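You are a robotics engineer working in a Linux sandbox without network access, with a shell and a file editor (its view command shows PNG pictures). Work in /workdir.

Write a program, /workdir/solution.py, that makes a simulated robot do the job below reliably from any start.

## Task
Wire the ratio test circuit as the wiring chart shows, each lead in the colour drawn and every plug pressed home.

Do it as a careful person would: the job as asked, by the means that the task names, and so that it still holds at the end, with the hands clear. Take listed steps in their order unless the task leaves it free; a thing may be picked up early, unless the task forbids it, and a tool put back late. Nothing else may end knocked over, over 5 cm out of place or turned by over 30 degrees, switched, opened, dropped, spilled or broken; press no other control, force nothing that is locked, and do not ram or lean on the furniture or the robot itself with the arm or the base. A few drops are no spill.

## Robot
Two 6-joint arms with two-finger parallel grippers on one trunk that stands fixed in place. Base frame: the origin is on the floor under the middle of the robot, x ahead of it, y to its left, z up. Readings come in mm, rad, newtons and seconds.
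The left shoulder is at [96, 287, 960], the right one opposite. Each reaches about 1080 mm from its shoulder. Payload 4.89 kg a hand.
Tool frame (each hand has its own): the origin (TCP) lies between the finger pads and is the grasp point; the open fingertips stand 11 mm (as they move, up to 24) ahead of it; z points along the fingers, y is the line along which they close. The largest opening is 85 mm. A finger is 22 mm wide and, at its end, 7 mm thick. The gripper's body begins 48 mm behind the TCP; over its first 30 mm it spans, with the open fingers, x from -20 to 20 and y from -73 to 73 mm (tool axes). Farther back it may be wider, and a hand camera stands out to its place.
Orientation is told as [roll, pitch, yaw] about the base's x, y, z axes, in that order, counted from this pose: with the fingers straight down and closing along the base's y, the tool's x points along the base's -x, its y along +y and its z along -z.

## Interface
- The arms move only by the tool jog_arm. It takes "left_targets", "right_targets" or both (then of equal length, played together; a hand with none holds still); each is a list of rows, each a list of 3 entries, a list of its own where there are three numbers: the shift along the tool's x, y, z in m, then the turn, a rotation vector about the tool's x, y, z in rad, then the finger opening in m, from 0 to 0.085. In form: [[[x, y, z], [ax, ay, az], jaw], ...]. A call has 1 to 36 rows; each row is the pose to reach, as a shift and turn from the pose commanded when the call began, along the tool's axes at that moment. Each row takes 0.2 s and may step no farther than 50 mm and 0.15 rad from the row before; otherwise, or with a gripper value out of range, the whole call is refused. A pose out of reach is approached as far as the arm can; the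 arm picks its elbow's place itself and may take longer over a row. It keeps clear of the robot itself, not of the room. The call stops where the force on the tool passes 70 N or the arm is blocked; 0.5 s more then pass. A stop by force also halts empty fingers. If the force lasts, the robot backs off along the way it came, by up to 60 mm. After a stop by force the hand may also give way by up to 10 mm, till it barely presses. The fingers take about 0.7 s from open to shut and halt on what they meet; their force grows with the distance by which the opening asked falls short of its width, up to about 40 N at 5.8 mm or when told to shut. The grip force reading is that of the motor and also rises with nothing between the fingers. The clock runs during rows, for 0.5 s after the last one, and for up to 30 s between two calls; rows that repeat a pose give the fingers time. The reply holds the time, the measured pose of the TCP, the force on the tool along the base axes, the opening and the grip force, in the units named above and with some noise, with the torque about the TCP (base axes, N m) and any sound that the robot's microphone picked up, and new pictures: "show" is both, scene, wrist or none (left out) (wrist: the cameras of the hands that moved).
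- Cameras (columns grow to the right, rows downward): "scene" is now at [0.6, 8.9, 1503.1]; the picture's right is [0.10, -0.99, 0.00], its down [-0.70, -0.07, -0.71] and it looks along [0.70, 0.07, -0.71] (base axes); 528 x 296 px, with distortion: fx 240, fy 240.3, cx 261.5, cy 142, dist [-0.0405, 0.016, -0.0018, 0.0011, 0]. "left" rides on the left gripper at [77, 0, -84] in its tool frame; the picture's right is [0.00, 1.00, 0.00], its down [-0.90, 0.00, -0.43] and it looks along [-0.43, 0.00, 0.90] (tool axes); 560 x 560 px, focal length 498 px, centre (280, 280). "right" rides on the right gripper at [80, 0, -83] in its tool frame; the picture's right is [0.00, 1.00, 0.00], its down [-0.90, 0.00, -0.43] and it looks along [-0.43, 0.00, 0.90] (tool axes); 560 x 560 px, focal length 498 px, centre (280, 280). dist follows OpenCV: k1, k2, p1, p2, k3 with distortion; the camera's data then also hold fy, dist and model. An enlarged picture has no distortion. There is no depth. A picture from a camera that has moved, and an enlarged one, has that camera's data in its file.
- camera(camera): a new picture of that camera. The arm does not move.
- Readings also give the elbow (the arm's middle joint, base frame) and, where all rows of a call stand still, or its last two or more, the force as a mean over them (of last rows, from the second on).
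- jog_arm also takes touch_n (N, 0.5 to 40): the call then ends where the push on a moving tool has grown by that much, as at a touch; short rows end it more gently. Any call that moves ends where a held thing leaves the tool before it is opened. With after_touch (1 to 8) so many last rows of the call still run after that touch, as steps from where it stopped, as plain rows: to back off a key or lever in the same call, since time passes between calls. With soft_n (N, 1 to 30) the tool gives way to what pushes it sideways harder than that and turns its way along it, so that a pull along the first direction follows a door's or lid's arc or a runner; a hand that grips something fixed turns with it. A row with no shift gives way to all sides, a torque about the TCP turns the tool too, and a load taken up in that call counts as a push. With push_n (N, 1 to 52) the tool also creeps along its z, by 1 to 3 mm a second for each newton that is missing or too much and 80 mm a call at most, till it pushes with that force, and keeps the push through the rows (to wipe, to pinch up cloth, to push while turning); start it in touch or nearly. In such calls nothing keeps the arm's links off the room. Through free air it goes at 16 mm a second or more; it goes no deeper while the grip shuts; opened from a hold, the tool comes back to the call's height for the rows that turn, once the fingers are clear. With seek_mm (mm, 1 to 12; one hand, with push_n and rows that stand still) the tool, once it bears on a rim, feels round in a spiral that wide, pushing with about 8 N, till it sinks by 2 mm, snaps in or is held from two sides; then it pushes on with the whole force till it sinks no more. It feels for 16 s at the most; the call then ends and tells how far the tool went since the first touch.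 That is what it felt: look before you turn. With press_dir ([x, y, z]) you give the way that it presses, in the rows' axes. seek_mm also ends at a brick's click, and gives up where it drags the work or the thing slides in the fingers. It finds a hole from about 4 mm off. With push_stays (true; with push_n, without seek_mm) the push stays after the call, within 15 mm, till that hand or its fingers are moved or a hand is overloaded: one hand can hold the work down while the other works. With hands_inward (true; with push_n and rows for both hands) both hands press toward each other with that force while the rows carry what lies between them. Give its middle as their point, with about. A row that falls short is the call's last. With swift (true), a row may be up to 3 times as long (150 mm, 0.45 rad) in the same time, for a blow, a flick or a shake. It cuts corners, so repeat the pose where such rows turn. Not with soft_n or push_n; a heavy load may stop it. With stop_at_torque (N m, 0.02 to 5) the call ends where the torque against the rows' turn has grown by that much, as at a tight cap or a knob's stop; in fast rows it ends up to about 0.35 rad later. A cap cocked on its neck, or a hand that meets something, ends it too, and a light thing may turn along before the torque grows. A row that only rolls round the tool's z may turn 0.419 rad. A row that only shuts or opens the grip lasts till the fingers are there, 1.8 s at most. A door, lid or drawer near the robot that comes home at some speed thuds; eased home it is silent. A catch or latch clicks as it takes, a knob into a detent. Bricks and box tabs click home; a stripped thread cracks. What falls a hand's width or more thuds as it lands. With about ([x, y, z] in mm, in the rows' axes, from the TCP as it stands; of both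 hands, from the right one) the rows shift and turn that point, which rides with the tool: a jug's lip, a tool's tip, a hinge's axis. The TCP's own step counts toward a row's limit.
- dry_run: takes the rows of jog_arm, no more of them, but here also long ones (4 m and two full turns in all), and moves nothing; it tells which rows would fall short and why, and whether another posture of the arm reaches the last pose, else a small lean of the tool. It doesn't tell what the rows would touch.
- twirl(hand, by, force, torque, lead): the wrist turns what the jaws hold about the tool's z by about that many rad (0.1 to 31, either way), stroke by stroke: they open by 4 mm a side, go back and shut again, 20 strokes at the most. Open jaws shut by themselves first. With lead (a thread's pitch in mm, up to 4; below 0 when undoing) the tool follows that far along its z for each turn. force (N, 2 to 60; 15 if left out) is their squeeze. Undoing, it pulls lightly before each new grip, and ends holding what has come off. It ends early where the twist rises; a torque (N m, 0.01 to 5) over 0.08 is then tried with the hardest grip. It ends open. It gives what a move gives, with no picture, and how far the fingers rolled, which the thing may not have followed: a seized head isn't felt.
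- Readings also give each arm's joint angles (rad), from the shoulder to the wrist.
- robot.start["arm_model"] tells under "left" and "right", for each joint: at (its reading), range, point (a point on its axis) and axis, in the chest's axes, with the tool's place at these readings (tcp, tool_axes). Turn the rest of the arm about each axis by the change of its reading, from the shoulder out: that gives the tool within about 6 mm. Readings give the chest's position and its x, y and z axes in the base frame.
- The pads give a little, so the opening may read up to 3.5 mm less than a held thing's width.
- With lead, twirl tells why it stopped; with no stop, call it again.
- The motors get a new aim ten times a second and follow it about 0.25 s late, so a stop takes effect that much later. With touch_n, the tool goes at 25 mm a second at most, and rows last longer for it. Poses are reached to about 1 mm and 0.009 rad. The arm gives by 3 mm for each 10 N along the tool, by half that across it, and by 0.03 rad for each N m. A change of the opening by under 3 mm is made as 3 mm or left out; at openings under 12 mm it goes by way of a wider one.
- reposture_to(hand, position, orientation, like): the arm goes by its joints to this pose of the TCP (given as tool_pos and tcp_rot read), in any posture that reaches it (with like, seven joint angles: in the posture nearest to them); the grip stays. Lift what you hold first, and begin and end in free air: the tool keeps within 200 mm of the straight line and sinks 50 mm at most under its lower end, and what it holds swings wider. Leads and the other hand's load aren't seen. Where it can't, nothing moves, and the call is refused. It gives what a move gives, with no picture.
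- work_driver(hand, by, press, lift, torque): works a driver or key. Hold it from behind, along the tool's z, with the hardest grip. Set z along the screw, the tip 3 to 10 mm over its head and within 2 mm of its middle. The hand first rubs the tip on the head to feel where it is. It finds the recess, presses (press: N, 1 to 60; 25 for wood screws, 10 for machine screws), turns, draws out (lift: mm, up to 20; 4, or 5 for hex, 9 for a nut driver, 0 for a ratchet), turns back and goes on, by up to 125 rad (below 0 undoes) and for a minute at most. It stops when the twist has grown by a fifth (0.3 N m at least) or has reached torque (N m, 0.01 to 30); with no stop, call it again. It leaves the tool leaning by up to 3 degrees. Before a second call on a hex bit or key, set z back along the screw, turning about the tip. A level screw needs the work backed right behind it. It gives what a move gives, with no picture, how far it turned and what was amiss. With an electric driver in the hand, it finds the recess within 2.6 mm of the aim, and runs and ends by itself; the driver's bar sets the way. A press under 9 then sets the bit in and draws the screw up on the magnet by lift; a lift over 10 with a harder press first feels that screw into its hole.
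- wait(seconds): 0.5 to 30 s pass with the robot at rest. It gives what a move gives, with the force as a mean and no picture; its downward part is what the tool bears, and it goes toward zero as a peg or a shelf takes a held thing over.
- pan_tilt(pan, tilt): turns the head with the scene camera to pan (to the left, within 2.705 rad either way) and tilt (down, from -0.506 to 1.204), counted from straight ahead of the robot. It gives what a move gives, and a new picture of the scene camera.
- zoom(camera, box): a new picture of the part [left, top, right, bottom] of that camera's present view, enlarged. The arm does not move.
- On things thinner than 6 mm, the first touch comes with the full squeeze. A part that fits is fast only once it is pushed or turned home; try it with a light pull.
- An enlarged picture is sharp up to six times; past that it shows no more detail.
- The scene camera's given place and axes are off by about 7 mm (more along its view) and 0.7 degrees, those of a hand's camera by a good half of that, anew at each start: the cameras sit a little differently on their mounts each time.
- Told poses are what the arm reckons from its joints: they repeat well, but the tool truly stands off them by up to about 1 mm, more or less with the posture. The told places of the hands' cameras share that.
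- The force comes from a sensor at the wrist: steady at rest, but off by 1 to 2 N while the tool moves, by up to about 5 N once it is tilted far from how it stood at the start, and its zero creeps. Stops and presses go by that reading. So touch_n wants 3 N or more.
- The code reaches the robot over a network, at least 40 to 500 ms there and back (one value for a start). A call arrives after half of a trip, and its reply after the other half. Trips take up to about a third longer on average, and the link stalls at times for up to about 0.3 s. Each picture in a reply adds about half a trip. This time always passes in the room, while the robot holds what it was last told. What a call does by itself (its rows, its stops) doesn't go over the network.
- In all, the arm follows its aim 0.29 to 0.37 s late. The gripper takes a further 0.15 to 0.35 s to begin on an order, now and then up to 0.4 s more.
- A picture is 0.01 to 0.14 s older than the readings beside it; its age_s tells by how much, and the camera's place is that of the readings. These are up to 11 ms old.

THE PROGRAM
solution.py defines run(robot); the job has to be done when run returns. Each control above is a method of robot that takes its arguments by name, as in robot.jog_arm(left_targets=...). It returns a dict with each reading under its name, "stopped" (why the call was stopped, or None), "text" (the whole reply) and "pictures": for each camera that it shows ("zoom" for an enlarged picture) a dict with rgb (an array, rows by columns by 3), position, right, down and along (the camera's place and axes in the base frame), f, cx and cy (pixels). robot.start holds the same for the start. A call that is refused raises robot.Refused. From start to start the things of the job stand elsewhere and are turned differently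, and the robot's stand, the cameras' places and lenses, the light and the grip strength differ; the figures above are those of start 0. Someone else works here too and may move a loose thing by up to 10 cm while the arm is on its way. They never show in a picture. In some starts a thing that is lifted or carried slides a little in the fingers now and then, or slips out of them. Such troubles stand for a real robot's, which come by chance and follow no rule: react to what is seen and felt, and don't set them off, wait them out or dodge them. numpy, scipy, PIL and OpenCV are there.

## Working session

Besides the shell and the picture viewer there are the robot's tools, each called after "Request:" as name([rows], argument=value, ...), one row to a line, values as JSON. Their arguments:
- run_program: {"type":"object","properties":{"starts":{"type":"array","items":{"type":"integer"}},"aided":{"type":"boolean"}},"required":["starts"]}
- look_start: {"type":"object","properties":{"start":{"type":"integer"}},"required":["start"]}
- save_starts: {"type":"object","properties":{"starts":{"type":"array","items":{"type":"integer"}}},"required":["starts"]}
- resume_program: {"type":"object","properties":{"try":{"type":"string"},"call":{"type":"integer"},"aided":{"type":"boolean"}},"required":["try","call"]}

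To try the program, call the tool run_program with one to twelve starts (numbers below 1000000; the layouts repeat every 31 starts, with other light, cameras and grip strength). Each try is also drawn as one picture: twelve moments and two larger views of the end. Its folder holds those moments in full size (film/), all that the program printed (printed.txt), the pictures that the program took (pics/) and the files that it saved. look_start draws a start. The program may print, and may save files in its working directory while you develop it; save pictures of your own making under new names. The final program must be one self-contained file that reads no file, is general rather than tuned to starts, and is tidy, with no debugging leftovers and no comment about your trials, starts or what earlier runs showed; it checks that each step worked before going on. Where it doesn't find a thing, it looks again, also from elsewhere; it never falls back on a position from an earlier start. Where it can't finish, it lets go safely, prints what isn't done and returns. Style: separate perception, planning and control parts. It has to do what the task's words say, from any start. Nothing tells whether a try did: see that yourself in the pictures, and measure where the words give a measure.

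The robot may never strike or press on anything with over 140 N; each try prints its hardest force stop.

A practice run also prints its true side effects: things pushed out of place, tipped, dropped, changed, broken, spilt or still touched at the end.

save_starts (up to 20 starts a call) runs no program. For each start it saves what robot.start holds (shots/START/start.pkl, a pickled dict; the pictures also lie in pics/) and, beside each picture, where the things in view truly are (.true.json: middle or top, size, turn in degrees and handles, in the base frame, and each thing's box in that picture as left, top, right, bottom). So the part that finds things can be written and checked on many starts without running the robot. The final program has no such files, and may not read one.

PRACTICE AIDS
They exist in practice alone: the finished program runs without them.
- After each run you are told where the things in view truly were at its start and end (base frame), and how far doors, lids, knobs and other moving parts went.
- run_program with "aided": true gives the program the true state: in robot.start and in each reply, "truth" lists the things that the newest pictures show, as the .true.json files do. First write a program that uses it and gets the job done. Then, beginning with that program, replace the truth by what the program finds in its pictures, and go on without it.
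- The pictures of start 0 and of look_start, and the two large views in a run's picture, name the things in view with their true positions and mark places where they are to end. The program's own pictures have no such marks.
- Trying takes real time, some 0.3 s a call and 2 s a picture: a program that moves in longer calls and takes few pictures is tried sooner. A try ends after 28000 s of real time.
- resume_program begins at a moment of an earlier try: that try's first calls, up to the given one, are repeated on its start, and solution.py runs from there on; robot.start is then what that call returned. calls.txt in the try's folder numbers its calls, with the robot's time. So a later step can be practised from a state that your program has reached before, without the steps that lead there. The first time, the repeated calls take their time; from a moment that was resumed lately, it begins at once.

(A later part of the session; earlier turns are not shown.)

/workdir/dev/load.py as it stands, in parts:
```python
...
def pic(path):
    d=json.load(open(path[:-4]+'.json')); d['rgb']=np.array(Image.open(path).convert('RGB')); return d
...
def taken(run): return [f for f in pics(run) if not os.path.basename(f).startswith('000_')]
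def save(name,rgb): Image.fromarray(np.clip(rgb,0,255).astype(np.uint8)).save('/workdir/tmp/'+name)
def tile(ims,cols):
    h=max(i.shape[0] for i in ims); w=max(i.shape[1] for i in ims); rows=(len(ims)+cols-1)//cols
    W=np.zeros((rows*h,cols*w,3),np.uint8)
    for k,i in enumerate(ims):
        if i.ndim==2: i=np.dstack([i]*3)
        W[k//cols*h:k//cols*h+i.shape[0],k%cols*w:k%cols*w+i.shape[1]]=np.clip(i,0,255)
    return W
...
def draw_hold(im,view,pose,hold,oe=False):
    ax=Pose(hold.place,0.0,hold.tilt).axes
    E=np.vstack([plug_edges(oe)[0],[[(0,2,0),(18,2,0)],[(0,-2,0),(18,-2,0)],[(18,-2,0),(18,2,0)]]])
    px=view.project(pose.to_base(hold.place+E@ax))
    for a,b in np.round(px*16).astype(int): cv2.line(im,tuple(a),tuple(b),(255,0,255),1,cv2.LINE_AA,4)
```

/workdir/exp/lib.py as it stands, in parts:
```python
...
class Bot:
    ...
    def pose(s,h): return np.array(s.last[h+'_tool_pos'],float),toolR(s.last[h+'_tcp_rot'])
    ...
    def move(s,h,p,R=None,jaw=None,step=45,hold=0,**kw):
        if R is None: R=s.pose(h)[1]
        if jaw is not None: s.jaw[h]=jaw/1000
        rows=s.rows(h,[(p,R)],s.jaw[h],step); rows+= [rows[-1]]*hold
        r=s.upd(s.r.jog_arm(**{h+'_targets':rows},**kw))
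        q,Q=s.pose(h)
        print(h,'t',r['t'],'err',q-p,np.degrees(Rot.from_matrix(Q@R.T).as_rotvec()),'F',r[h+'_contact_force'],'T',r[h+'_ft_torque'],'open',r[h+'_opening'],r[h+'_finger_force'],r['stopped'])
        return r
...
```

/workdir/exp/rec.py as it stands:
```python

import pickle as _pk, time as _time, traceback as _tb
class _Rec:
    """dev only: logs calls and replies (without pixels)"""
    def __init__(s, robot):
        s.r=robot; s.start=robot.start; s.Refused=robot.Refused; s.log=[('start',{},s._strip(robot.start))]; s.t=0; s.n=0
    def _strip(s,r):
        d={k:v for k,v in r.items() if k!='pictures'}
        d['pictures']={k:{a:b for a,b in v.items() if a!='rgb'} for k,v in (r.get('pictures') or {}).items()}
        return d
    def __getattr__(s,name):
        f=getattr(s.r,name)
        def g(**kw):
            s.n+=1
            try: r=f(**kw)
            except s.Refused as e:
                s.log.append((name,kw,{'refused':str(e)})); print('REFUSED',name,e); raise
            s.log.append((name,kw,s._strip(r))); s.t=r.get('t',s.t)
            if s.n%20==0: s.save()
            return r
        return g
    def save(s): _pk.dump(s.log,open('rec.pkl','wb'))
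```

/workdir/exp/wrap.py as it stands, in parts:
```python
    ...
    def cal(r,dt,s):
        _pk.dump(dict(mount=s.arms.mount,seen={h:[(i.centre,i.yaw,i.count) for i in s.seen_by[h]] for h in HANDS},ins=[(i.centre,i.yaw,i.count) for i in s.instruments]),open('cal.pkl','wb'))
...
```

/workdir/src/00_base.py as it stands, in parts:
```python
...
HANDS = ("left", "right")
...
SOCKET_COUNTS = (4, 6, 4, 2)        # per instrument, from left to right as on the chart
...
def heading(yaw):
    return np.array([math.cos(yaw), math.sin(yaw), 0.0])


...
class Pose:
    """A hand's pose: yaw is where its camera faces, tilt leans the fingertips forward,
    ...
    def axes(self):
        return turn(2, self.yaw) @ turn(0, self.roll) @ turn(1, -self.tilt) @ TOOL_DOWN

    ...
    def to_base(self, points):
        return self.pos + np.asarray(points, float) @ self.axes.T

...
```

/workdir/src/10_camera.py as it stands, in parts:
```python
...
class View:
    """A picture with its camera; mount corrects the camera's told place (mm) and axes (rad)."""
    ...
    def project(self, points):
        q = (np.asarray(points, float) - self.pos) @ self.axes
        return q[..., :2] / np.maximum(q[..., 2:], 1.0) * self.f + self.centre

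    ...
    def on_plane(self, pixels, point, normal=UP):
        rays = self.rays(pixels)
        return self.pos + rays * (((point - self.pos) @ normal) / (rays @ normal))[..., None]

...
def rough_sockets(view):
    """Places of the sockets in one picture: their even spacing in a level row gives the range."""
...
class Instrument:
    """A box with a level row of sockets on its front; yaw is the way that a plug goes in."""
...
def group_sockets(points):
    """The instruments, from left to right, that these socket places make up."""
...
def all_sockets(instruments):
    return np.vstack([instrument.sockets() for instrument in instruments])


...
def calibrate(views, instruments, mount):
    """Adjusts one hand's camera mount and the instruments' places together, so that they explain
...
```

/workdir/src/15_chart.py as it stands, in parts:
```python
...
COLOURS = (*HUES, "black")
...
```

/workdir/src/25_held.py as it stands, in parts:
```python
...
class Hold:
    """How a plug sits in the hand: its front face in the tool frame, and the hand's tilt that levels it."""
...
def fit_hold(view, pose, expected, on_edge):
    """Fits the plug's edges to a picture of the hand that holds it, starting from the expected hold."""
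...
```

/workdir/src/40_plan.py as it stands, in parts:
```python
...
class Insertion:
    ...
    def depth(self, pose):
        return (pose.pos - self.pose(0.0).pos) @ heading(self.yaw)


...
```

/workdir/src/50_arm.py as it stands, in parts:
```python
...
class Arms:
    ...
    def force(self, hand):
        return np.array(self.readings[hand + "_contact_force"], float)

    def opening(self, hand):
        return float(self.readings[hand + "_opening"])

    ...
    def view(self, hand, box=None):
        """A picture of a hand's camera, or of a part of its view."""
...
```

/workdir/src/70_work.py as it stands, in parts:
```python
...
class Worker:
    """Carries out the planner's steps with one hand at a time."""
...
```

```bash
cd /workdir/dev; cat load.py v.py; ls ../runs/023_start37/pics | grep png | tail -22 | tr '\n' ' '
```

```text
"""dev helpers: load sources and recorded runs"""
import glob, json, os, pickle, sys
import numpy as np, cv2
from PIL import Image
np.set_printoptions(precision=2,suppress=True,linewidth=200)
for f in sorted(glob.glob('/workdir/src/*.py')):
    exec(compile(open(f).read(),f,'exec'),globals())
def pic(path):
    d=json.load(open(path[:-4]+'.json')); d['rgb']=np.array(Image.open(path).convert('RGB')); return d
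def pics(run): return sorted(glob.glob(f'/workdir/runs/{run}/pics/*.png'),key=lambda f:(int(os.path.basename(f).split('_')[0]),f))
def taken(run): return [f for f in pics(run) if not os.path.basename(f).startswith('000_')]
def save(name,rgb): Image.fromarray(np.clip(rgb,0,255).astype(np.uint8)).save('/workdir/tmp/'+name)
def tile(ims,cols):
    h=max(i.shape[0] for i in ims); w=max(i.shape[1] for i in ims); rows=(len(ims)+cols-1)//cols
    W=np.zeros((rows*h,cols*w,3),np.uint8)
    for k,i in enumerate(ims):
        if i.ndim==2: i=np.dstack([i]*3)
        W[k//cols*h:k//cols*h+i.shape[0],k%cols*w:k%cols*w+i.shape[1]]=np.clip(i,0,255)
    return W
def data7(s):
    c=f'/workdir/tmp/cal7_{s}.pkl'; P=pics(f'007_start{s}')
    if not os.path.exists(c):
        V={h:[View(pic(p)) for p in P[3:-3] if h in p] for h in HANDS}
        ins=group_sockets(np.vstack([rough_sockets(V[h][0]) for h in HANDS]))
        out={}
        for h in HANDS:
            m,I,e,n=calibrate(V[h],ins,np.zeros(6)); out[h]=(m,[(i.centre,i.yaw,i.count) for i in I],n)
        pickle.dump(out,open(c,'wb'))
    out=pickle.load(open(c,'rb'))
    mounts={h:out[h][0] for h in HANDS}
    ins=[Instrument(*out['left' if k<2 else 'right'][1][k]) for k in range(4)]
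    return mounts,ins,{'left':View(pic(P[-3]),mounts['left']),'right':View(pic(P[-2]),mounts['right'])},P
RGB={'red':(255,0,0),'yellow':(255,255,0),'green':(0,255,0),'blue':(0,100,255),'black':(255,255,255)}
def share_image(B): return np.clip(sum(B.shares[c][...,None]*np.array(RGB[c]) for c in RGB),0,255).astype(np.uint8)
def draw_plug(im,view,p,z=1.0,col=(255,0,255),text=True):
    c=view.project(p.point(np.array([0,0,-32,-32.]),np.array([-6.5,6.5,6.5,-6.5])))*z+(z-1)/2
    cv2.polylines(im,[np.round(c*16).astype(np.int32)],True,col,1,cv2.LINE_AA,4)
    a=np.round(view.project(p.point(np.array([0,18.])))*z+(z-1)/2).astype(int)
    cv2.line(im,tuple(a[0]),tuple(a[1]),col,1,cv2.LINE_AA)
    if text: cv2.putText(im,f'{p.score*100:.0f}',tuple(a[1]),0,0.4,(0,0,0),1,cv2.LINE_AA)
def draw_path(im,view,pts,z=1.0,col=(255,255,255)):
    cv2.polylines(im,[np.round((view.project(pts)*z+(z-1)/2)*16).astype(np.int32)],False,col,1,cv2.LINE_AA,4)
def run_data(run):
    d=f'/workdir/runs/{run}'; cal=pickle.load(open(d+'/cal.pkl','rb'))
    return cal['mount'],{h:[Instrument(*i) for i in cal['seen'][h]] for h in HANDS},pickle.load(open(d+'/rec.pkl','rb'))
def pictures_of(run):
    """(file, call name, kwargs, latest readings) for each picture taken by a call"""
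    rec=pickle.load(open(f'/workdir/runs/{run}/rec.pkl','rb')); files=taken(run); out=[]; rd=dict(rec[0][2])
    for name,kw,r in rec[1:]:
        rd={**rd,**r}
        for k in r.get('pictures',{}): out.append((files[len(out)],name,kw,rd))
    return out
def pose_of(rd,h):
    return Pose.from_axes(rd[h+'_tool_pos'],Rotation.from_euler('xyz',rd[h+'_tcp_rot']).as_matrix()@TOOL_DOWN)
def draw_hold(im,view,pose,hold,oe=False):
    ax=Pose(hold.place,0.0,hold.tilt).axes
    E=np.vstack([plug_edges(oe)[0],[[(0,2,0),(18,2,0)],[(0,-2,0),(18,-2,0)],[(18,-2,0),(18,2,0)]]])
    px=view.project(pose.to_base(hold.place+E@ax))
    for a,b in np.round(px*16).astype(int): cv2.line(im,tuple(a),tuple(b),(255,0,255),1,cv2.LINE_AA,4)
"""v.py RUN [-c cols] [-z zoom] items: pN = picture N (1-based count), sN = survey of step N with overlay"""
from load import *
def states(run): return pickle.load(open(f'/workdir/runs/{run}/states.pkl','rb'))
def survey_image(run,k,z=1.0):
    S=states(run)[k]; mount,seen,rec=run_data(run); F=taken(run); ims=[]
    for h,f in zip(HANDS,F[S['pic']-S.get('nv',2):S['pic']]):
        v=View(pic(f),mount[h]); im=cv2.resize(v.rgb,None,fx=z,fy=z,interpolation=cv2.INTER_CUBIC)
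        for n,(c,ps,w) in enumerate(S['leads']):
            for pl,yaw,sc,so in ps:
                p=Plug(c,pl,yaw,sc,so)
                if so is None:
                    q=np.round(v.project(p.point(22.0))*z).astype(int)
                    cv2.putText(im,str(n),(q[0]-4,q[1]+4),0,0.42,(200,0,200),1,cv2.LINE_AA)
                    cv2.circle(im,tuple(np.round(v.project(p.middle)*z).astype(int)),2,(255,255,255),-1)
        st=S['step']
        if st:
            P=Pose(*st['pose']); o=st['opening']/2
            for s in (1,-1):
                c=P.to_base([[x,s*y,24] for x,y in ((-11,o),(11,o),(11,o+7),(-11,o+7))])
                cv2.polylines(im,[np.round(v.project(c)*z*16).astype(np.int32)],True,(255,0,255),1,cv2.LINE_AA,4)
            if st['shift'] is not None:
                a,b=np.round(v.project(np.array([st['place'],st['place']+st['shift']]))*z).astype(int)
                cv2.arrowedLine(im,tuple(a),tuple(b),(255,0,255),1,cv2.LINE_AA,0,0.1)
        im=im[int(40*z):int(370*z)][::-1,::-1] if False else im[int(40*z):int(370*z)]
        ims.append(im.copy())
    cv2.putText(ims[1],f's{k}',(3,14),0,0.5,(255,0,255),1)
    return ims[::-1]
if __name__=='__main__':
    a=sys.argv[1:]; cols=2; z=1.0; ims=[]; run=None
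    while a:
        x=a.pop(0)
        if x=='-c': cols=int(a.pop(0))
        elif x=='-z': z=float(a.pop(0))
        elif '_start' in x: run=x
        elif x[0]=='s': ims+=survey_image(run,int(x[1:]),z)
        else:
            f=taken(run)[int(x[1:])-1]; im=pic(f)['rgb']
            if 'zoom' in f: im=cv2.resize(im,(560,560*im.shape[0]//im.shape[1]),interpolation=cv2.INTER_AREA)
            else: im=im[:400]
            im=cv2.resize(im,None,fx=z,fy=z,interpolation=cv2.INTER_CUBIC if z>1 else cv2.INTER_AREA).copy(); cv2.putText(im,run[4:]+' '+x,(3,14),0,0.5,(255,0,255),1); ims.append(im)
    save('v.png',tile(ims,cols))
340_left.png 341_right.png 343_right.png 350_zoom.png 361_left.png 362_right.png 364_left.png 372_zoom.png 385_left.png 386_right.png 388_right.png 396_zoom.png 406_left.png 407_right.png 409_right.png 417_zoom.png 428_left.png 429_right.png 431_left.png 438_zoom.png 449_left.png 450_right.png 
```

```bash
cd /workdir/dev; cat > t27.py <<'E'
from load import *
run=sys.argv[1]; y=float(sys.argv[2]); ims=[]
for n in sys.argv[3:]:
    v=View(pic(f'/workdir/runs/{run}/pics/{n}_left.png'))
    xs=np.arange(900,700,-0.5); ys=np.arange(y+90,y-90,-0.5)
    P=np.dstack([*np.meshgrid(xs,ys,indexing='ij'),np.full((len(xs),len(ys)),780.)])
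    px=v.project(P).astype(np.float32)
    im=cv2.remap(v.rgb,px[...,0],px[...,1],cv2.INTER_CUBIC).copy(); cv2.putText(im,n,(3,14),0,0.5,(255,0,255),1); ims.append(im)
save('v.png',tile(ims,3))
E
python3 t27.py 023_start37 300 340 361 385 406 428 449
```

```text
(no output)
```

View /workdir/tmp/v.png

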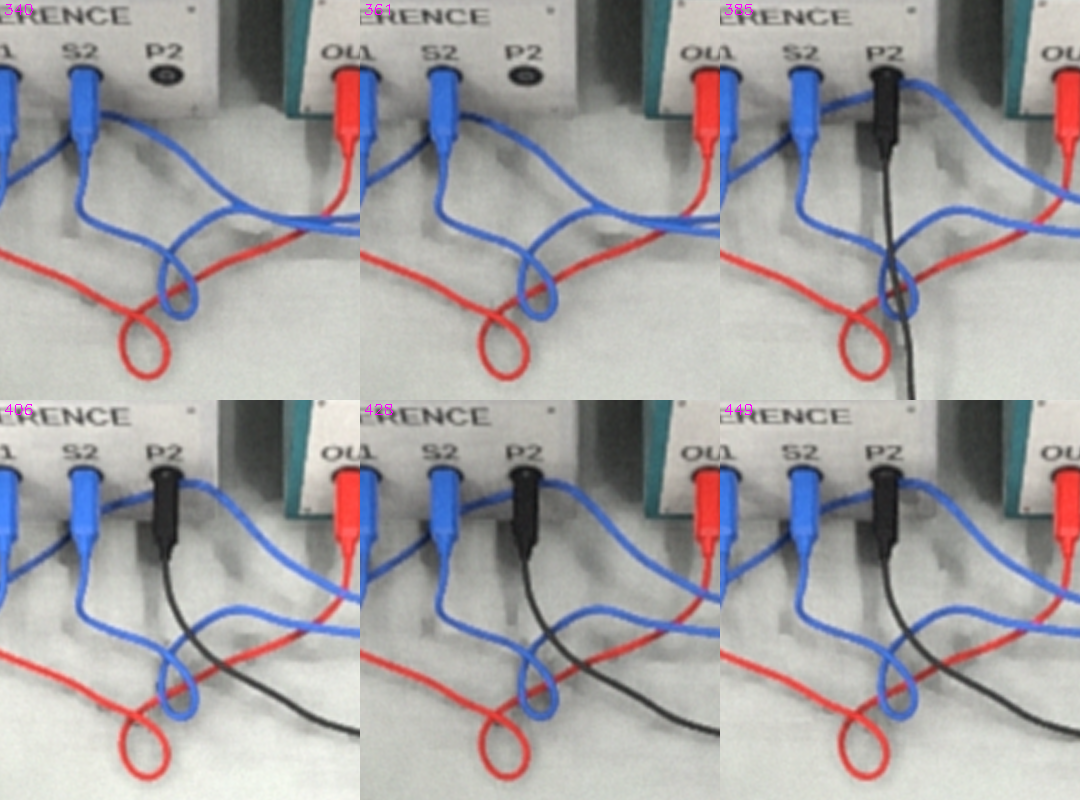

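View /workdir/runs/023_start37/pics/372_zoom.png

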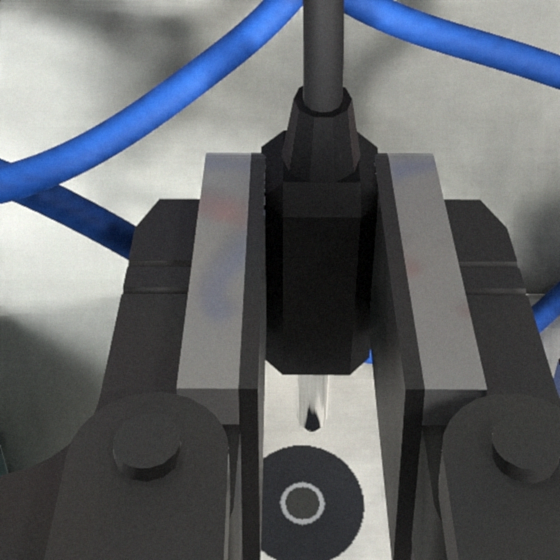

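```bash
cd /workdir; cat src/00_base.py src/25_held.py; sed -n 1,80p src/10_camera.py
```

```text
"""Wire the ratio test circuit as the wiring chart shows.

The file has three parts: perception (pictures -> sockets, chart, plugs, cords),
planning (which plug next, and how to take it) and control (the arms and the job's loop).
Lengths are in mm, angles in rad, forces in N, places in the robot's base frame.
"""
import functools
import itertools
import math
from dataclasses import dataclass, field

import cv2
import numpy as np
from scipy import ndimage
from scipy.optimize import least_squares
from scipy.spatial.transform import Rotation

# ======================================================================================
# Sizes of the parts, and geometry
# ======================================================================================

HANDS = ("left", "right")
SIDE = {"left": 1.0, "right": -1.0}
UP = np.array([0.0, 0.0, 1.0])
DEG = math.pi / 180

SOCKET_COUNTS = (4, 6, 4, 2)        # per instrument, from left to right as on the chart
SOCKET_PITCH = 40.0
SOCKET_DISC = 18.0                  # diameter of the dark disc round a socket
SOCKET_RING = 3.0                   # radius of the bright ring round its hole
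SOCKET_HEIGHT = 40.0                # above the bench

# A plug's place is the middle of its body's front face; its own x axis runs along the pin.
BODY_LENGTH = 32.0
BODY_HALF = 6.5
CHAMFER = 2.5
PIN_LENGTH = 18.0
TAIL_END = 40.0                     # the strain relief ends this far behind the front face
RELIEF_RADII = (3.75, 3.05)         # near its middle and at its end
CORD_RADIUS = 2.0


def other_hand(hand):
    return HANDS[1 - HANDS.index(hand)]


def unit(v):
    return np.asarray(v, float) / np.linalg.norm(v)


def wrap(angle):
    return (angle + math.pi) % (2 * math.pi) - math.pi


def heading(yaw):
    return np.array([math.cos(yaw), math.sin(yaw), 0.0])


def turn(axis, angle):
    """Rotation matrix about the x (0), y (1) or z (2) axis."""
    c, s = math.cos(angle), math.sin(angle)
    i, j = (axis + 1) % 3, (axis + 2) % 3
    m = np.eye(3)
    m[i, i], m[i, j], m[j, i], m[j, j] = c, -s, s, c
    return m


TOOL_DOWN = np.diag([-1.0, 1.0, -1.0])


@dataclass
class Pose:
    """A hand's pose: yaw is where its camera faces, tilt leans the fingertips forward,
    roll leans them to the left."""
    pos: np.ndarray
    yaw: float = 0.0
    tilt: float = 0.0
    roll: float = 0.0

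    def __post_init__(self):
        self.pos = np.array(self.pos, float)

    @property
    def axes(self):
        return turn(2, self.yaw) @ turn(0, self.roll) @ turn(1, -self.tilt) @ TOOL_DOWN

    @staticmethod
    def from_axes(pos, axes):
        yaw, roll, pitch = Rotation.from_matrix(axes @ TOOL_DOWN).as_euler("ZXY")
        return Pose(pos, yaw, -pitch, roll)

    def shifted(self, shift):
        return Pose(self.pos + shift, self.yaw, self.tilt, self.roll)

    def to_base(self, points):
        return self.pos + np.asarray(points, float) @ self.axes.T

    def placing(self, tool_point, place):
        """The pose with these angles that puts a point of the tool at a place."""
        return Pose(place - self.axes @ tool_point, self.yaw, self.tilt, self.roll)


def arc_lengths(line):
    return np.r_[0, np.cumsum(np.linalg.norm(np.diff(line, axis=0), axis=1))]


def box_corners(xs, ys, zs):
    return np.array(list(itertools.product(xs, ys, zs)), float)


# ======================================================================================
# Perception: the plug between the fingers, and the socket ahead of it
# ======================================================================================

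@dataclass
class Hold:
    """How a plug sits in the hand: its front face in the tool frame, and the hand's tilt that levels it."""
    place: np.ndarray
    tilt: float
    clarity: float = 0.0


def plug_edges(on_edge):
    """The straight edges of a plug that its hand's camera sees from behind and above, with weights."""
    h, flat, back = BODY_HALF, BODY_HALF - CHAMFER, -BODY_LENGTH
    front, rear = -CHAMFER, back + CHAMFER
    if on_edge:
        h, flat, corner = np.array([h + flat, h - flat, 2 * flat]) / math.sqrt(2)
        half = [((rear, flat, h), (rear, h, flat), 0.8), ((back, 0, corner), (back, corner, 0), 0.7),
                ((rear, h, -flat), (back, corner, 0), 0.7)]
    else:
        half = [((rear, 0, h), (rear, flat, h), 1.0), ((back, 0, flat), (back, flat, flat), 0.7),
                ((rear, flat, h), (back, flat, flat), 0.4), ((rear, h, -flat), (back, flat, -flat), 1.0)]
    half += [((front, 0, h), (front, flat, h), 1.5), ((front, flat, h), (front, h, flat), 1.2),
             ((rear, flat, h), (rear + 13, flat, h), 0.7), ((front - 13, flat, h), (front, flat, h), 0.7),
             ((rear, h, -flat), (rear, h, flat), 1.0),
             ((back - 3.5, RELIEF_RADII[0], 0), (-TAIL_END, RELIEF_RADII[1], 0), 0.6)]
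    ends = np.array([edge[:2] for edge in half], float)
    return np.vstack([ends, ends * (1, -1, 1)]), np.tile([edge[2] for edge in half], 2)


def fit_hold(view, pose, expected, on_edge):
    """Fits the plug's edges to a picture of the hand that holds it, starting from the expected hold."""
    ends, weights = plug_edges(on_edge)
    image = np.sqrt(view.rgb.astype(np.float32) + 8)
    level = Pose(pose.pos, 0.0, expected.tilt).axes
    middle = expected.place @ level.T - (BODY_LENGTH / 2, 0, 0)
    ray = unit(middle - (view.pos - pose.pos) @ pose.axes @ level.T)
    ways = np.array([(-ray[2], 0, ray[0]), (ray[0], 0, ray[2]), (0, 1, 0)])
    shares = np.linspace(0.15, 0.85, 6)[:, None]

    def in_tool(states, points):
        """A state is the shift across the line of sight, along it and sideways, the pitch and the skew."""
        turns = Rotation.from_euler("yz", states[:, 3:] * (-DEG, DEG)).as_matrix()
        moved = (points + (BODY_LENGTH / 2, 0, 0)) @ turns.transpose(0, 2, 1)
        return (moved + (middle + states[:, :3] @ ways)[:, None]) @ level

    def scores(states, smooth, reach):
        a, b = np.moveaxis(view.project(pose.to_base(in_tool(states, ends.reshape(-1, 3))))
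                           .reshape(len(states), -1, 2, 1, 2), 2, 0)
        normal = (b - a)[..., ::-1] * (1, -1)
        normal *= reach / np.linalg.norm(normal, axis=-1, keepdims=True)
        points = a + shares * (b - a)
        one, other = (sample(smooth, (points + side * normal).reshape(len(states), -1, 2)) for side in (1, -1))
        contrast = np.linalg.norm((one - other).reshape(len(states), len(ends), -1, 3).mean(2), axis=2)
        return (contrast / (contrast + 1.0)) @ weights / weights.sum()

    coarse, fine = (cv2.GaussianBlur(image, (0, 0), sigma) for sigma in (1.8, 0.9))
    states = np.array(list(itertools.product(np.arange(-9, 9, 0.5), np.arange(-9, 10, 3), (-0.8, -0.27, 0.27, 0.8),
                                             np.arange(-21, 22, 3), (0.0,))))
    values = scores(states, coarse, 3.0)
    steps = np.array(list(itertools.product((-1, 0, 1), repeat=5))) * (0.2, 1.2, 0.2, 1.2, 1.0)
    fits = []
    for _ in range(6):
        state = states[values.argmax()]
        values[np.all(np.abs(states - state) <= (0.6, 6, 2, 3, 1), 1)] = 0
        for size in (1, 1, 1, 0.5, 0.5, 0.5, 0.25, 0.25, 0.12):
            near = scores(state + size * steps, *((coarse, 2.0) if size == 1 else (fine, 1.3)))
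            state = state + size * steps[near.argmax()]
        fits.append((near.max(), state))
    clarity, state = max(fits, key=lambda fit: fit[0])
    tip = in_tool(state[None], np.array([[PIN_LENGTH, 0, 0]]))[0, 0]
    tilt = expected.tilt - state[3] * DEG
    return Hold(tip - PIN_LENGTH * Pose(tip, 0.0, tilt).axes[0], tilt, clarity)


def find_ring(view, place, yaw, reach=5.0):
    """Where the bright ring round an empty socket's hole is, near a place on the panel; None if it isn't."""
    t = np.arange(24) * math.pi / 12
    frame = np.array([heading(yaw + math.pi / 2), UP])
    shifts = patch((-reach, reach), (-reach, reach), 0.15)
    grey = np.sqrt(cv2.GaussianBlur(brightness(view.rgb), (0, 0), 0.8) + 8)
    inside, ring, outside = (sample(grey, view.project(
        place + (shifts[:, None] + radius * np.column_stack([np.cos(t), np.sin(t)])) @ frame))
        for radius in (SOCKET_RING - 1.0, SOCKET_RING, SOCKET_RING + 1.2))
    contrast = np.sort(ring - np.maximum(inside, outside), 1)[:, 2:-6].mean(1)
    return place + shifts[contrast.argmax()] @ frame if contrast.max() > 0.8 else None


def shows_colour(view, pose, hold, colour):
    """Whether the plug in the hand has that colour."""
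    body = patch((-BODY_LENGTH - 6, -CHAMFER - 1), (-2.5, 2.5), 1.0)
    points = np.column_stack([body, np.where(body[:, 0] < -BODY_LENGTH, RELIEF_RADII[1], BODY_HALF - 1)])
    pixels = view.project(pose.to_base(hold.place + points @ Pose(hold.place, 0.0, hold.tilt).axes))
    rgb = sample(view.rgb.astype(np.float32), pixels[None])[0]
    tint = chroma(rgb).mean() / (rgb.mean() + 15)
    if abs(tint) < 0.19:
        return colour == "black"
    return colour == min(HUES, key=lambda c: abs(wrap(np.angle(tint) - HUES[c][0])))


# ======================================================================================
# Perception: cameras and sockets
# ======================================================================================

class View:
    """A picture with its camera; mount corrects the camera's told place (mm) and axes (rad)."""

    def __init__(self, picture, mount=None):
        self.rgb = np.ascontiguousarray(picture["rgb"])
        self.f, self.centre = float(picture["f"]), np.array([picture["cx"], picture["cy"]], float)
        self.told_pos = np.array(picture["position"], float)
        axes = np.column_stack([picture[k] for k in ("right", "down", "along")])
        self.told_axes = Rotation.from_matrix(axes).as_matrix()
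        self.set_mount(np.zeros(6) if mount is None else mount)

    def set_mount(self, mount):
        self.pos = self.told_pos + self.told_axes @ mount[:3]
        self.axes = self.told_axes @ Rotation.from_rotvec(mount[3:]).as_matrix()

    def project(self, points):
        q = (np.asarray(points, float) - self.pos) @ self.axes
        return q[..., :2] / np.maximum(q[..., 2:], 1.0) * self.f + self.centre

    def rays(self, pixels):
        q = (np.asarray(pixels, float) - self.centre) / self.f
        return np.concatenate([q, np.ones_like(q[..., :1])], -1) @ self.axes.T

    def on_plane(self, pixels, point, normal=UP):
        rays = self.rays(pixels)
        return self.pos + rays * (((point - self.pos) @ normal) / (rays @ normal))[..., None]

    def scale(self, point):
        """Pixels per mm at a place."""
        return self.f / ((point - self.pos) @ self.axes[:, 2])

    def shows(self, pixels, margin=0):
        size = np.array(self.rgb.shape[1::-1]) - 1
        return np.all((pixels >= margin) & (pixels <= size - margin), -1)


def sample(image, pixels, outside=0):
    """Values of an image at an array (rows x columns x 2) of sub-pixel places."""
    pixels = np.asarray(pixels, np.float32)
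    return cv2.remap(image, pixels[..., 0], pixels[..., 1], cv2.INTER_LINEAR,
                     borderMode=cv2.BORDER_CONSTANT, borderValue=outside)


def brightness(rgb):
    return rgb.astype(np.float32).mean(2)


def disc_outline(grey, ellipse):
    """Refits a dark ellipse to where its edge is half as bright; None if it is no clean disc."""
    (u, v), (a, b), angle = ellipse
    t = np.linspace(0, 2 * math.pi, 48, endpoint=False)
    rim = np.column_stack([a / 2 * np.cos(t), b / 2 * np.sin(t)]) @ turn(2, angle * DEG)[:2, :2].T
    radii = np.linspace(0.6, 1.36, 39)
    profiles = sample(grey, (u, v) + rim[:, None] * radii[None, :, None])
    dark, light = np.median(profiles[:, :5]), np.median(profiles[:, -5:])
    over = profiles - (dark + light) / 2
    first = np.argmax(over > 0, 1)
    rows = np.nonzero(first > 4)[0]
    if dark > 0.6 * light or len(rows) < 40:
        return None
    before, after = over[rows, first[rows] - 1], over[rows, first[rows]]
    edge = radii[first[rows]] - (radii[1] - radii[0]) * after / (after - before)
    clean = np.abs(edge - np.median(edge)) < 0.05 + 1.0 / a
    if clean.sum() < 40:
        return None
    return cv2.fitEllipse(((u, v) + rim[rows[clean]] * edge[clean, None]).astype(np.float32))


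def find_discs(view, smallest=9, largest=70):
    """The sockets' dark discs in a picture, as rows of column, row and long diameter."""
    grey = cv2.GaussianBlur(brightness(view.rgb), (0, 0), 0.6)
    ground = cv2.morphologyEx(grey, cv2.MORPH_CLOSE, np.ones((largest, largest), np.uint8))
    discs = []
    for level in (0.5, 0.62):
        dark = (grey < level * ground).astype(np.uint8)
        for contour in cv2.findContours(dark, cv2.RETR_LIST, cv2.CHAIN_APPROX_NONE)[0]:
```

```bash
cd /workdir/dev; cat mkresume.py; ls ../runs/023_start38/pics | grep png | tail -26 | tr '\n' ' '; grep -h "home" ../runs/020_start*/log.txt | awk '{print $NF}' | tr '\n' ' '; grep -h "home" ../runs/020_start27/log.txt | head
```

```text
"""mkresume.py RUN STEP: writes exp/resume.py, which starts from that step's state; prints the call to resume at"""
import pickle,base64,sys,zlib
run,k=sys.argv[1],int(sys.argv[2])
S=pickle.load(open(f'/workdir/runs/{run}/states.pkl','rb'))[k]; C=pickle.load(open(f'/workdir/runs/{run}/cal.pkl','rb'))
blob=base64.b64encode(zlib.compress(pickle.dumps((S,C),protocol=2))).decode()
open('/workdir/exp/resume.py','w').write(f'''
import base64 as _b64, zlib as _zl, pickle as _pk0
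_S,_C=_pk0.loads(_zl.decompress(_b64.b64decode("{blob}")))
_W=[Wire(c,k) for c,k in (('red',(0,4)),('blue',(1,5)),('blue',(2,6)),('black',(3,10)),('yellow',(7,11)),('red',(9,13)),('yellow',(12,14)),('green',(8,15)))]
def _cal(s):
    s.arms.mount=_C['mount']; s.seen_by={{h:[Instrument(*i) for i in _C['seen'][h]] for h in HANDS}}; s.instruments=[Instrument(*i) for i in _C['ins']]
Lookout.find_instruments=lambda s: None
Lookout.read_chart=lambda s: _W
Lookout.calibrate=_cal
_pi=Planner.__init__
def _pinit(s,L,ins):
    _pi(s,L,ins); s.depth=_S['depth']
    L.leads=[Lead(c,[Plug(c,pl.copy(),yaw,sc,so) for pl,yaw,sc,so in ps],next((x for x in _W if x.sockets==w),None)) for c,ps,w in _S['leads']]
    L.lengths=dict(_S['lengths']); L.certainty=dict(_S['certainty'])
Planner.__init__=_pinit
''')
print('call',S['n'])
412_left.png 420_zoom.png 430_left.png 431_right.png 433_left.png 445_left.png 446_right.png 467_left.png 468_right.png 488_left.png 489_right.png 491_right.png 499_zoom.png 510_left.png 511_right.png 513_left.png 526_left.png 527_right.png 529_right.png 536_zoom.png 547_left.png 548_right.png 550_left.png 557_zoom.png 568_left.png 569_right.png 18.5 18.5 18.5 18.6 18.5 18.6 18.4 18.8 18.6 18.3 18.2 18.2 18.3 18.2 18.7 18.4 18.4 19.5 18.6 19.4 18.4 17.6 19.0 17.9 18.2 18.8 18.9 18.0 19.1 17.8 18.7 18.5 19.1 18.9 18.1 18.6 18.3 19.3 18.4 19.0 18.1 18.4 19.1 18.1 18.0 17.5 18.1 18.4 [75 t109 p34]    home True [-20.6   1.3   3.9] 18.5
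[95 t155 p38]    home True [-21.3   2.9   3.9] 18.5
[115 t202 p42]    home True [-22.2   3.4   3.7] 18.5
[148 t289 p49]    home True [-15.2  -0.5   2.7] 18.6
[168 t336 p53]    home True [-22.    1.1   5.1] 18.5
[188 t389 p57]    home True [-22.    1.1   4.4] 18.6
[207 t434 p61]    home True [-14.5  -2.5   1.4] 18.4
[227 t476 p65]    home True [-16.3  -3.8   2.8] 18.8
[247 t522 p69]    home True [-17.6   0.1   2.7] 18.6
[267 t569 p73]    home True [-22.3  -2.9   3.4] 18.3
```

```bash
cd /workdir/dev; ls ../runs/023_start38/pics | grep png | tail -32 | head -7 | tr '\n' ' '; python3 t27.py 023_start38 360 409 430 445 467 488 510
```

```text
388_left.png 389_right.png 391_right.png 399_zoom.png 409_left.png 410_right.png 412_left.png 
```

View /workdir/tmp/v.png

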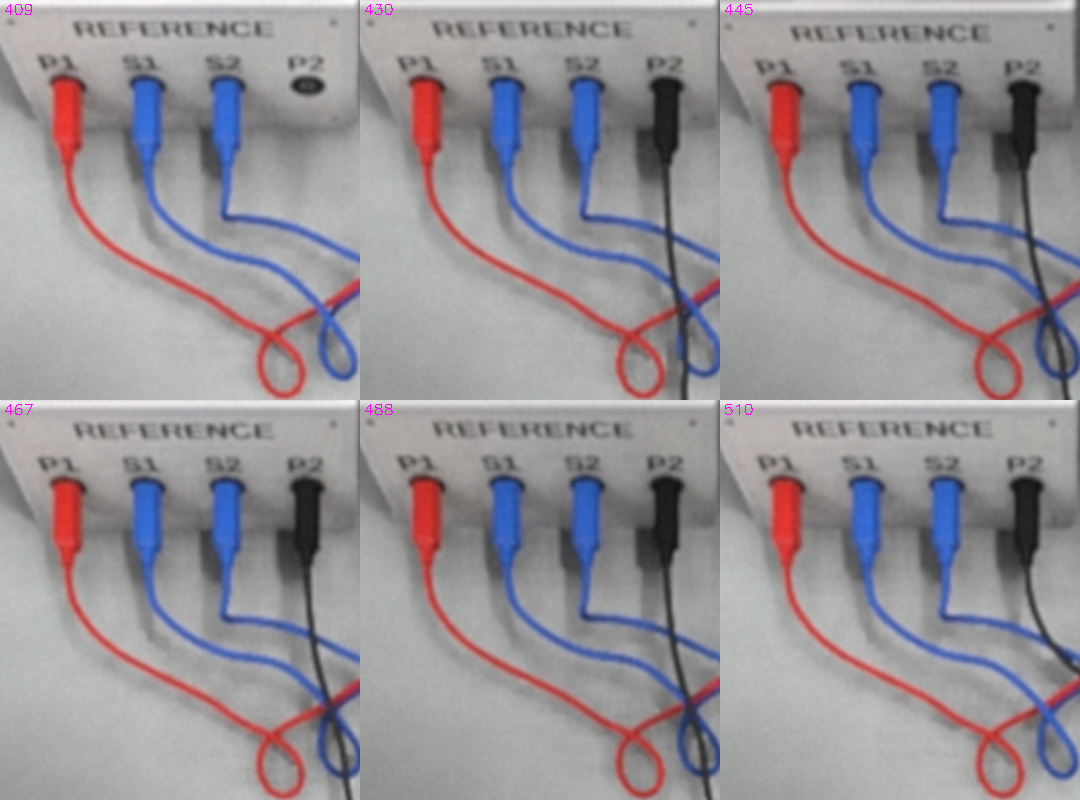

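```bash
cd /workdir/dev; for n in 409 430 445 467 488; do python3 -c "
import json;d=json.load(open('../runs/023_start38/pics/${n}_left.json'));print($n,{k:d[k] for k in d if k in('position','along','age_s','t')})"; done; grep -n "camera" ../runs/023_start38/calls.txt | tail -24 | head -8; sed -n 380,396p ../runs/023_start38/calls.txt; sed -n 80,209p ../src/10_camera.py
```

```text
409 {'position': [534.8, 277.1, 1311.2], 'along': [0.4617, -0.001, -0.887], 'age_s': 0.126}
430 {'position': [535.6, 276.2, 1311.3], 'along': [0.4638, 0.0018, -0.886], 'age_s': 0.125}
445 {'position': [534.8, 278.5, 1310.8], 'along': [0.4605, -0.0032, -0.8877], 'age_s': 0.099}
467 {'position': [533.0, 277.2, 1310.3], 'along': [0.4631, -0.001, -0.8863], 'age_s': 0.098}
488 {'position': [535.6, 277.0, 1310.9], 'along': [0.4636, -0.0027, -0.8861], 'age_s': 0.113}
361:361 795.5 s camera
362:362 795.6 s camera
364:364 800.7 s camera
381:381 850.3 s camera
382:382 850.5 s camera
384:384 854.9 s camera
395:395 885.8 s camera
396:396 885.9 s camera
380 850.2 s jog_arm
381 850.3 s camera
382 850.5 s camera
383 854.9 s jog_arm
384 854.9 s camera
385 859.6 s jog_arm
386 861.8 s jog_arm
387 863.6 s jog_arm
388 865.1 s jog_arm
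389 868.8 s jog_arm
390 873.0 s jog_arm
391 874.7 s jog_arm
392 876.4 s jog_arm
393 883.0 s jog_arm
394 885.7 s jog_arm
395 885.8 s camera
396 885.9 s camera
        for contour in cv2.findContours(dark, cv2.RETR_LIST, cv2.CHAIN_APPROX_NONE)[0]:
            if len(contour) < 2 * smallest:
                continue
            centre, (a, b), angle = cv2.fitEllipse(contour)
            if not (smallest <= b <= largest and a > 0.35 * b and view.shows(np.array(centre), 0.7 * b)):
                continue
            if abs(cv2.contourArea(contour) / (math.pi * a * b / 4) - 1) > 0.08:
                continue
            if any(math.dist(centre, d[:2]) < d[2] / 2 for d in discs):
                continue
            fitted = disc_outline(grey, (centre, (a + 1, b + 1), angle))
            if fitted is not None:
                discs.append((*fitted[0], fitted[1][1]))
    return np.array(discs).reshape(-1, 3)


def rough_sockets(view):
    """Places of the sockets in one picture: their even spacing in a level row gives the range."""
    discs = find_discs(view)
    rays = view.rays(discs[:, :2])
    pairs = []
    for i, j in itertools.combinations(range(len(discs)), 2):
        if max(rays[i, 2], rays[j, 2]) > -0.2:
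            continue
        drop = SOCKET_PITCH / np.linalg.norm(rays[i] / rays[i, 2] - rays[j] / rays[j, 2])
        sizes = discs[[i, j], 2] * drop / -rays[[i, j], 2] / view.f
        if np.all(np.abs(sizes / SOCKET_DISC - 1.04) < 0.2):
            pairs.append((i, j, drop))
    if len(pairs) < 2:
        return np.zeros((0, 3))
    drops = np.array([p[2] for p in pairs])
    usual = max(drops, key=lambda d: np.sum(np.abs(drops / d - 1) < 0.03))
    pairs = [p for p in pairs if abs(p[2] / usual - 1) < 0.05]
    members = sorted({k for p in pairs for k in p[:2]})
    return view.on_plane(discs[members, :2], view.pos - UP * np.mean([p[2] for p in pairs]))


@dataclass
class Instrument:
    """A box with a level row of sockets on its front; yaw is the way that a plug goes in."""
    centre: np.ndarray
    yaw: float
    count: int

    def sockets(self):
        steps = (self.count - 1) / 2 - np.arange(self.count)
        return self.centre + np.outer(steps * SOCKET_PITCH, heading(self.yaw + math.pi / 2))

    def to_local(self, points):
        return (points - self.centre) @ turn(2, self.yaw)

    def to_base(self, points):
        return self.centre + points @ turn(2, self.yaw).T


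def group_sockets(points):
    """The instruments, from left to right, that these socket places make up."""
    merged = []
    for p in sorted(points, key=lambda p: -p[1]):
        if merged and abs(np.mean(merged[-1], 0)[1] - p[1]) < SOCKET_PITCH / 2:
            merged[-1].append(p)
        else:
            merged.append([p])
    rows = []
    for p in (np.mean(m, 0) for m in merged):
        if rows and abs(rows[-1][-1][1] - p[1]) < 1.4 * SOCKET_PITCH:
            rows[-1].append(p)
        else:
            rows.append([p])
    rows = [np.array(row) for row in rows if len(row) > 1]
    return [Instrument(row.mean(0), math.atan2(*(row[0] - row[-1])[1::-1]) - math.pi / 2, len(row))
            for row in rows]


def all_sockets(instruments):
    return np.vstack([instrument.sockets() for instrument in instruments])


def disc_centres(view, instruments):
    """Where the middles of the discs' outlines fall in a picture, with perspective."""
    t = np.arange(8) * math.pi / 4
    rim = SOCKET_DISC / 2 * np.column_stack([0 * t, np.cos(t), np.sin(t)])
    centres = []
    for instrument in instruments:
        sockets = instrument.sockets()
        mean = view.project(sockets[:, None] + rim @ turn(2, instrument.yaw).T).mean(1)
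        centres.append(2 * mean - view.project(sockets))
    return np.vstack(centres)


def calibrate(views, instruments, mount):
    """Adjusts one hand's camera mount and the instruments' places together, so that they explain
    the discs in all views. Gives both, the error in pixels and how often each socket was seen."""
    found = [find_discs(view) for view in views]
    start = np.concatenate([mount] + [np.r_[i.centre, i.yaw] for i in instruments])
    spread = np.r_[[6.0] * 3, [0.01] * 3, [10.0, 10.0, 10.0, 0.1] * len(instruments)]

    def unpack(x):
        for view in views:
            view.set_mount(x[:6])
        return [Instrument(p[:3], p[3], i.count) for p, i in zip(x[6:].reshape(-1, 4), instruments)]

    def match(x, reach):
        model, matches = unpack(x), []
        for view, discs in zip(views, found):
            gaps = np.linalg.norm(discs[:, None, :2] - disc_centres(view, model), axis=2)
            scales = np.maximum(view.scale(all_sockets(model)), 1e-6)
            nearest = gaps.argmin(1)
            good = ((gaps.min(1) < reach * scales[nearest])
                    & (np.abs(discs[:, 2] / scales[nearest] / SOCKET_DISC - 1.05) < 0.22))
            matches.append((nearest[good], discs[good, :2]))
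        return matches

    def errors(x, matches):
        model = unpack(x)
        seen = [(disc_centres(view, model)[ids] - pixels).ravel()
                for view, (ids, pixels) in zip(views, matches)]
        level = np.diff([i.centre[2] for i in model])
        return np.concatenate(seen + [0.3 * level, 0.3 * (x - start) / spread])

    x = start
    for reach in (16.0, 4.0):
        matches = match(x, reach)
        fit = least_squares(errors, x, args=(matches,), x_scale=spread, loss="soft_l1", f_scale=0.5)
        x = fit.x
    ids = np.concatenate([m[0] for m in matches])
    error = np.sqrt(np.mean(fit.fun[:2 * len(ids)] ** 2)) if len(ids) else math.inf
    return x[:6], unpack(x), error, np.bincount(ids, minlength=sum(i.count for i in instruments))
```

```bash
cd /workdir/dev; cat > mkresume2.py <<'E'
"""mkresume2.py RUN N: resume file for a clean run after N plugs were seated (calibration redone from its pictures)"""
from load import *
import base64,zlib,re
run,N=sys.argv[1],int(sys.argv[2]); d=f'/workdir/runs/{run}'
W=(('red',(0,4)),('blue',(1,5)),('blue',(2,6)),('black',(3,10)),('yellow',(7,11)),('red',(9,13)),('yellow',(12,14)),('green',(8,15)))
if not os.path.exists(d+'/cal.pkl'):
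    F=taken(run); k=max(i for i,f in enumerate(F[:12]) if 'zoom' in f)
    first=[View(pic(f)) for f in F[:k] if 'left' in f or 'right' in f][-2:]
    ins=group_sockets(np.vstack([rough_sockets(v) for v in first]))
    C=[]
    for f in F[k+1:]:
        if pic(f)['position'][2]>1250: break
        C.append(f)
    mount={};seen={};cnt={}
    for h in HANDS:
        mount[h],seen[h],e,n=calibrate([View(pic(f)) for f in C if h in f],ins,np.zeros(6))
        cnt[h]=[p.sum()*(np.mean(p>1)>0.6) for p in np.split(n,np.cumsum(SOCKET_COUNTS)[:-1])]; print(h,e)
    ins=[seen[max(HANDS,key=lambda h:cnt[h][k])][k] for k in range(4)]
    for h in HANDS: seen[h]=[o if c else s for o,s,c in zip(seen[h],ins,cnt[h])]
    pickle.dump(dict(mount=mount,seen={h:[(i.centre,i.yaw,i.count) for i in seen[h]] for h in HANDS},ins=[(i.centre,i.yaw,i.count) for i in ins]),open(d+'/cal.pkl','wb'))
C=pickle.load(open(d+'/cal.pkl','rb')); so=all_sockets([Instrument(*i) for i in C['ins']])
done=[int(x)-1 for x in re.findall(r'seated in socket (\d+)',open(d+'/printed.txt').read())][:N]
S=dict(depth=240.0,lengths={},certainty={c:0.0 for c in COLOURS},leads=[(c,[(so[k],0.0,1.0,k) for k in w if k in done],w if any(k in done for k in w) else None) for c,w in W])
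blob=base64.b64encode(zlib.compress(pickle.dumps((S,C),protocol=2))).decode()
t=open('mkresume.py').read(); t=t[t.index("f'''"):t.rindex("''')")+3]
open('/workdir/exp/resume.py','w').write(eval(t))
E
python3 mkresume2.py 023_start37 12; cat > ../exp/gap.py <<'E'

_ph=Worker.press_home
_gaps=[]
def _press(s,hand,aim,rest):
    r=_ph(s,hand,aim,rest); a=s.arms
    d0=aim.depth(a.pose(hand)); f0=a.force(hand)-rest
    v0=a.view(hand,s.HAND_BOX); p0=a.pose(hand)
    a.move(hand,a.pose(hand),step=4,hold=1)
    v=a.view(hand,s.HAND_BOX); p=a.pose(hand)
    def pk(v,p): return (dict(rgb=v.rgb,f=v.f,cx=v.centre[0],cy=v.centre[1],position=v.pos,right=v.axes[:,0],down=v.axes[:,1],along=v.axes[:,2]),(p.pos,p.yaw,p.tilt,p.roll))
    _gaps.append(dict(hand=hand,ok=r,place=aim.place,yaw=aim.yaw,hold=(aim.hold.place,aim.hold.tilt),opening=a.opening(hand),depth=d0,force=f0,force1=a.force(hand)-rest,loaded=pk(v0,p0),free=pk(v,p)))
    import pickle; pickle.dump(_gaps,open('gaps.pkl','wb'))
    return r
Worker.press_home=_press
E
cd ..; cat build.sh; ./build.sh exp/rec.py exp/resume.py exp/gap.py exp/wrap.py
```

```text
left 0.2199608366227355
right 0.19149071035601067
#!/bin/bash
# build.sh [extra files...]: concatenates the sources into solution.py
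cd /workdir; cat src/*.py "$@" > solution.py; python3 -m py_compile solution.py
```

Request:
resume_program(try="023_start37", call=313)

```text
start 37: the program ran to its end; ended at 953 s after 110 calls; force stops 0; side effects: none; picture: runs/024_start37/film.png
truly, at the start (base frame, mm): red patch lead middle [811.0, 338.0, 743.0]; red test plug middle [823.0, 218.0, 746.0], turned 175.0 degrees; red test plug middle [779.0, 222.0, 746.0], turned 175.0 degrees; black patch lead middle [630.0, 213.0, 743.0]; black test plug middle [663.0, 45.0, 746.0], turned -176.0 degrees; black test plug middle [619.0, 42.0, 746.0], turned -176.0 degrees; red patch lead middle [670.0, -247.0, 743.0]; red test plug middle [643.0, -129.0, 746.0], turned 2.0 degrees; red test plug middle [687.0, -127.0, 746.0], turned 2.0 degrees; blue patch lead middle [779.0, 147.0, 743.0]; blue test plug middle [818.0, 57.0, 746.0], turned -144.0 degrees; blue test plug middle [783.0, 31.0, 746.0], turned -144.0 degrees; blue patch lead middle [693.0, 364.0, 743.0]; blue test plug middle [726.0, 248.0, 746.0], turned -175.0 degrees; blue test plug middle [682.0, 244.0, 746.0], turned -175.0 degrees; yellow patch lead middle [744.0, -245.0, 743.0]
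truly, at the end (base frame, mm): red patch lead middle [778.0, 316.0, 759.0]; red test plug middle [858.0, 210.0, 780.0], turned -90.0 degrees; red test plug middle [858.0, 420.0, 780.0], turned -90.0 degrees; black patch lead middle [753.0, 111.0, 759.0]; black test plug middle [858.0, 300.0, 780.0], turned -90.0 degrees; red patch lead middle [755.0, -95.0, 761.0]; red test plug middle [858.0, 10.0, 780.0], turned -90.0 degrees; blue patch lead middle [791.0, 254.0, 772.0]; blue test plug middle [858.0, 340.0, 780.0], turned -90.0 degrees; blue test plug middle [858.0, 130.0, 780.0], turned -90.0 degrees; blue patch lead middle [831.0, 302.0, 770.0]; blue test plug middle [858.0, 170.0, 780.0], turned -90.0 degrees; blue test plug middle [858.0, 380.0, 780.0], turned -90.0 degrees; yellow patch lead middle [756.0, -225.0, 760.0]; yellow test plug middle [858.0, -290.0, 780.0], turned -90.0 degrees; yellow patch lead middle [782.0, -21.0, 770.0]
4 steps 0 remarks; []
```

```bash
cd /workdir/dev; cat ../runs/024_start37/log.txt | cut -c1-170 | head -12; cat > t28.py <<'E'
from load import *
def gaps(run): return pickle.load(open(f'/workdir/runs/{run}/gaps.pkl','rb'))
if __name__=='__main__':
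    ims=[]
    for run in sys.argv[1:]:
      for k,g in enumerate(gaps(run)):
        row=[]
        for key in ('loaded','free'):
            v=View(g[key][0]); p=Pose(*g[key][1]); oe=g['opening']>16.8
            h=fit_hold(v,p,Hold(*g['hold']),oe)
            mid=p.to_base(h.place-16*Pose(h.place,0.0,h.tilt).axes[0])
            on=v.on_plane(v.project(mid),g['place'])
            row.append(f"{key} gap {(g['place']-on)@heading(g['yaw'])-16:.2f} raw {(g['place']-mid)@heading(g['yaw'])-16:.2f} cl {h.clarity:.2f}")
            im=v.rgb.copy(); draw_hold(im,v,p,h,oe)
            if key=='free': ims.append(im)
        print(run,k,f"depth {g['depth']:.1f} F {g['force'][0]:.0f} {g['force1'][0]:.0f} op {g['opening']:.1f}",*row)
    save('v.png',tile(ims[:4],2))
E
python3 t28.py 024_start37
```

```text
[6 t720 p4] STEP 0 black@[618.  49.] left sock 3 cost 0.6 [body c0.0 x-18 arc0 o24 t10 r0 y-85 z27 sl0] 0.0s try 0 n 12 16 {'red': 0, 'yel': 0, 'blu': 0}
[8 t725 p5]    again black@[618.  51.] left sock 3 cost 0.6 [body c0.0 x-18 arc0 o24 t10 r0 y-89 z27 sl0]
[12 t736 p5]    grip 0.0 -> 13.2
[15 t755 p6]    hold [-17.9   0.1  23.6] tilt 10.0 cl 0.76 exp [-17.7  -0.   23.6]
[15 t755 p6]    ring [0.  0.1 0.2]
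[17 t759 p6]    enter True [-3.6  1.2  1. ]
[25 t769 p8]    home True [-0.7  0.6 -0.5] 18.8
[27 t772 p8] >> black plug: seated in socket 4
[34 t784 p12] STEP 1 black@[663.  56.] right sock 10 cost 0.0 [body c0.0 x-18 arc0 o24 t10 r0 y-80 z27 sl0] 0.0s try 0 n 13 16 {'red': 0, 'yel': 0, 'blu': 0}
[36 t788 p13]    again black@[663.  57.] right sock 10 cost 0.0 [body c0.0 x-18 arc0 o24 t10 r0 y-80 z27 sl0]
[40 t799 p13]    grip 0.0 -> 13.2
[43 t813 p14]    hold [-18.1   0.7  23.6] tilt 10.3 cl 0.75 exp [-17.7   0.   23.6]
024_start37 0 depth 18.7 F -32 -0 op 12.8 loaded gap -3.24 raw -0.29 cl 0.57 free gap -3.27 raw -0.35 cl 0.58
024_start37 1 depth 18.2 F -21 -1 op 12.8 loaded gap -5.30 raw -6.45 cl 0.58 free gap -2.55 raw 3.48 cl 0.57
024_start37 2 depth 19.0 F -18 -1 op 12.8 loaded gap -0.77 raw -0.54 cl 0.75 free gap -0.70 raw -0.60 cl 0.75
024_start37 3 depth 18.6 F -21 0 op 12.8 loaded gap -0.67 raw 0.41 cl 0.74 free gap -0.28 raw 0.41 cl 0.75
```

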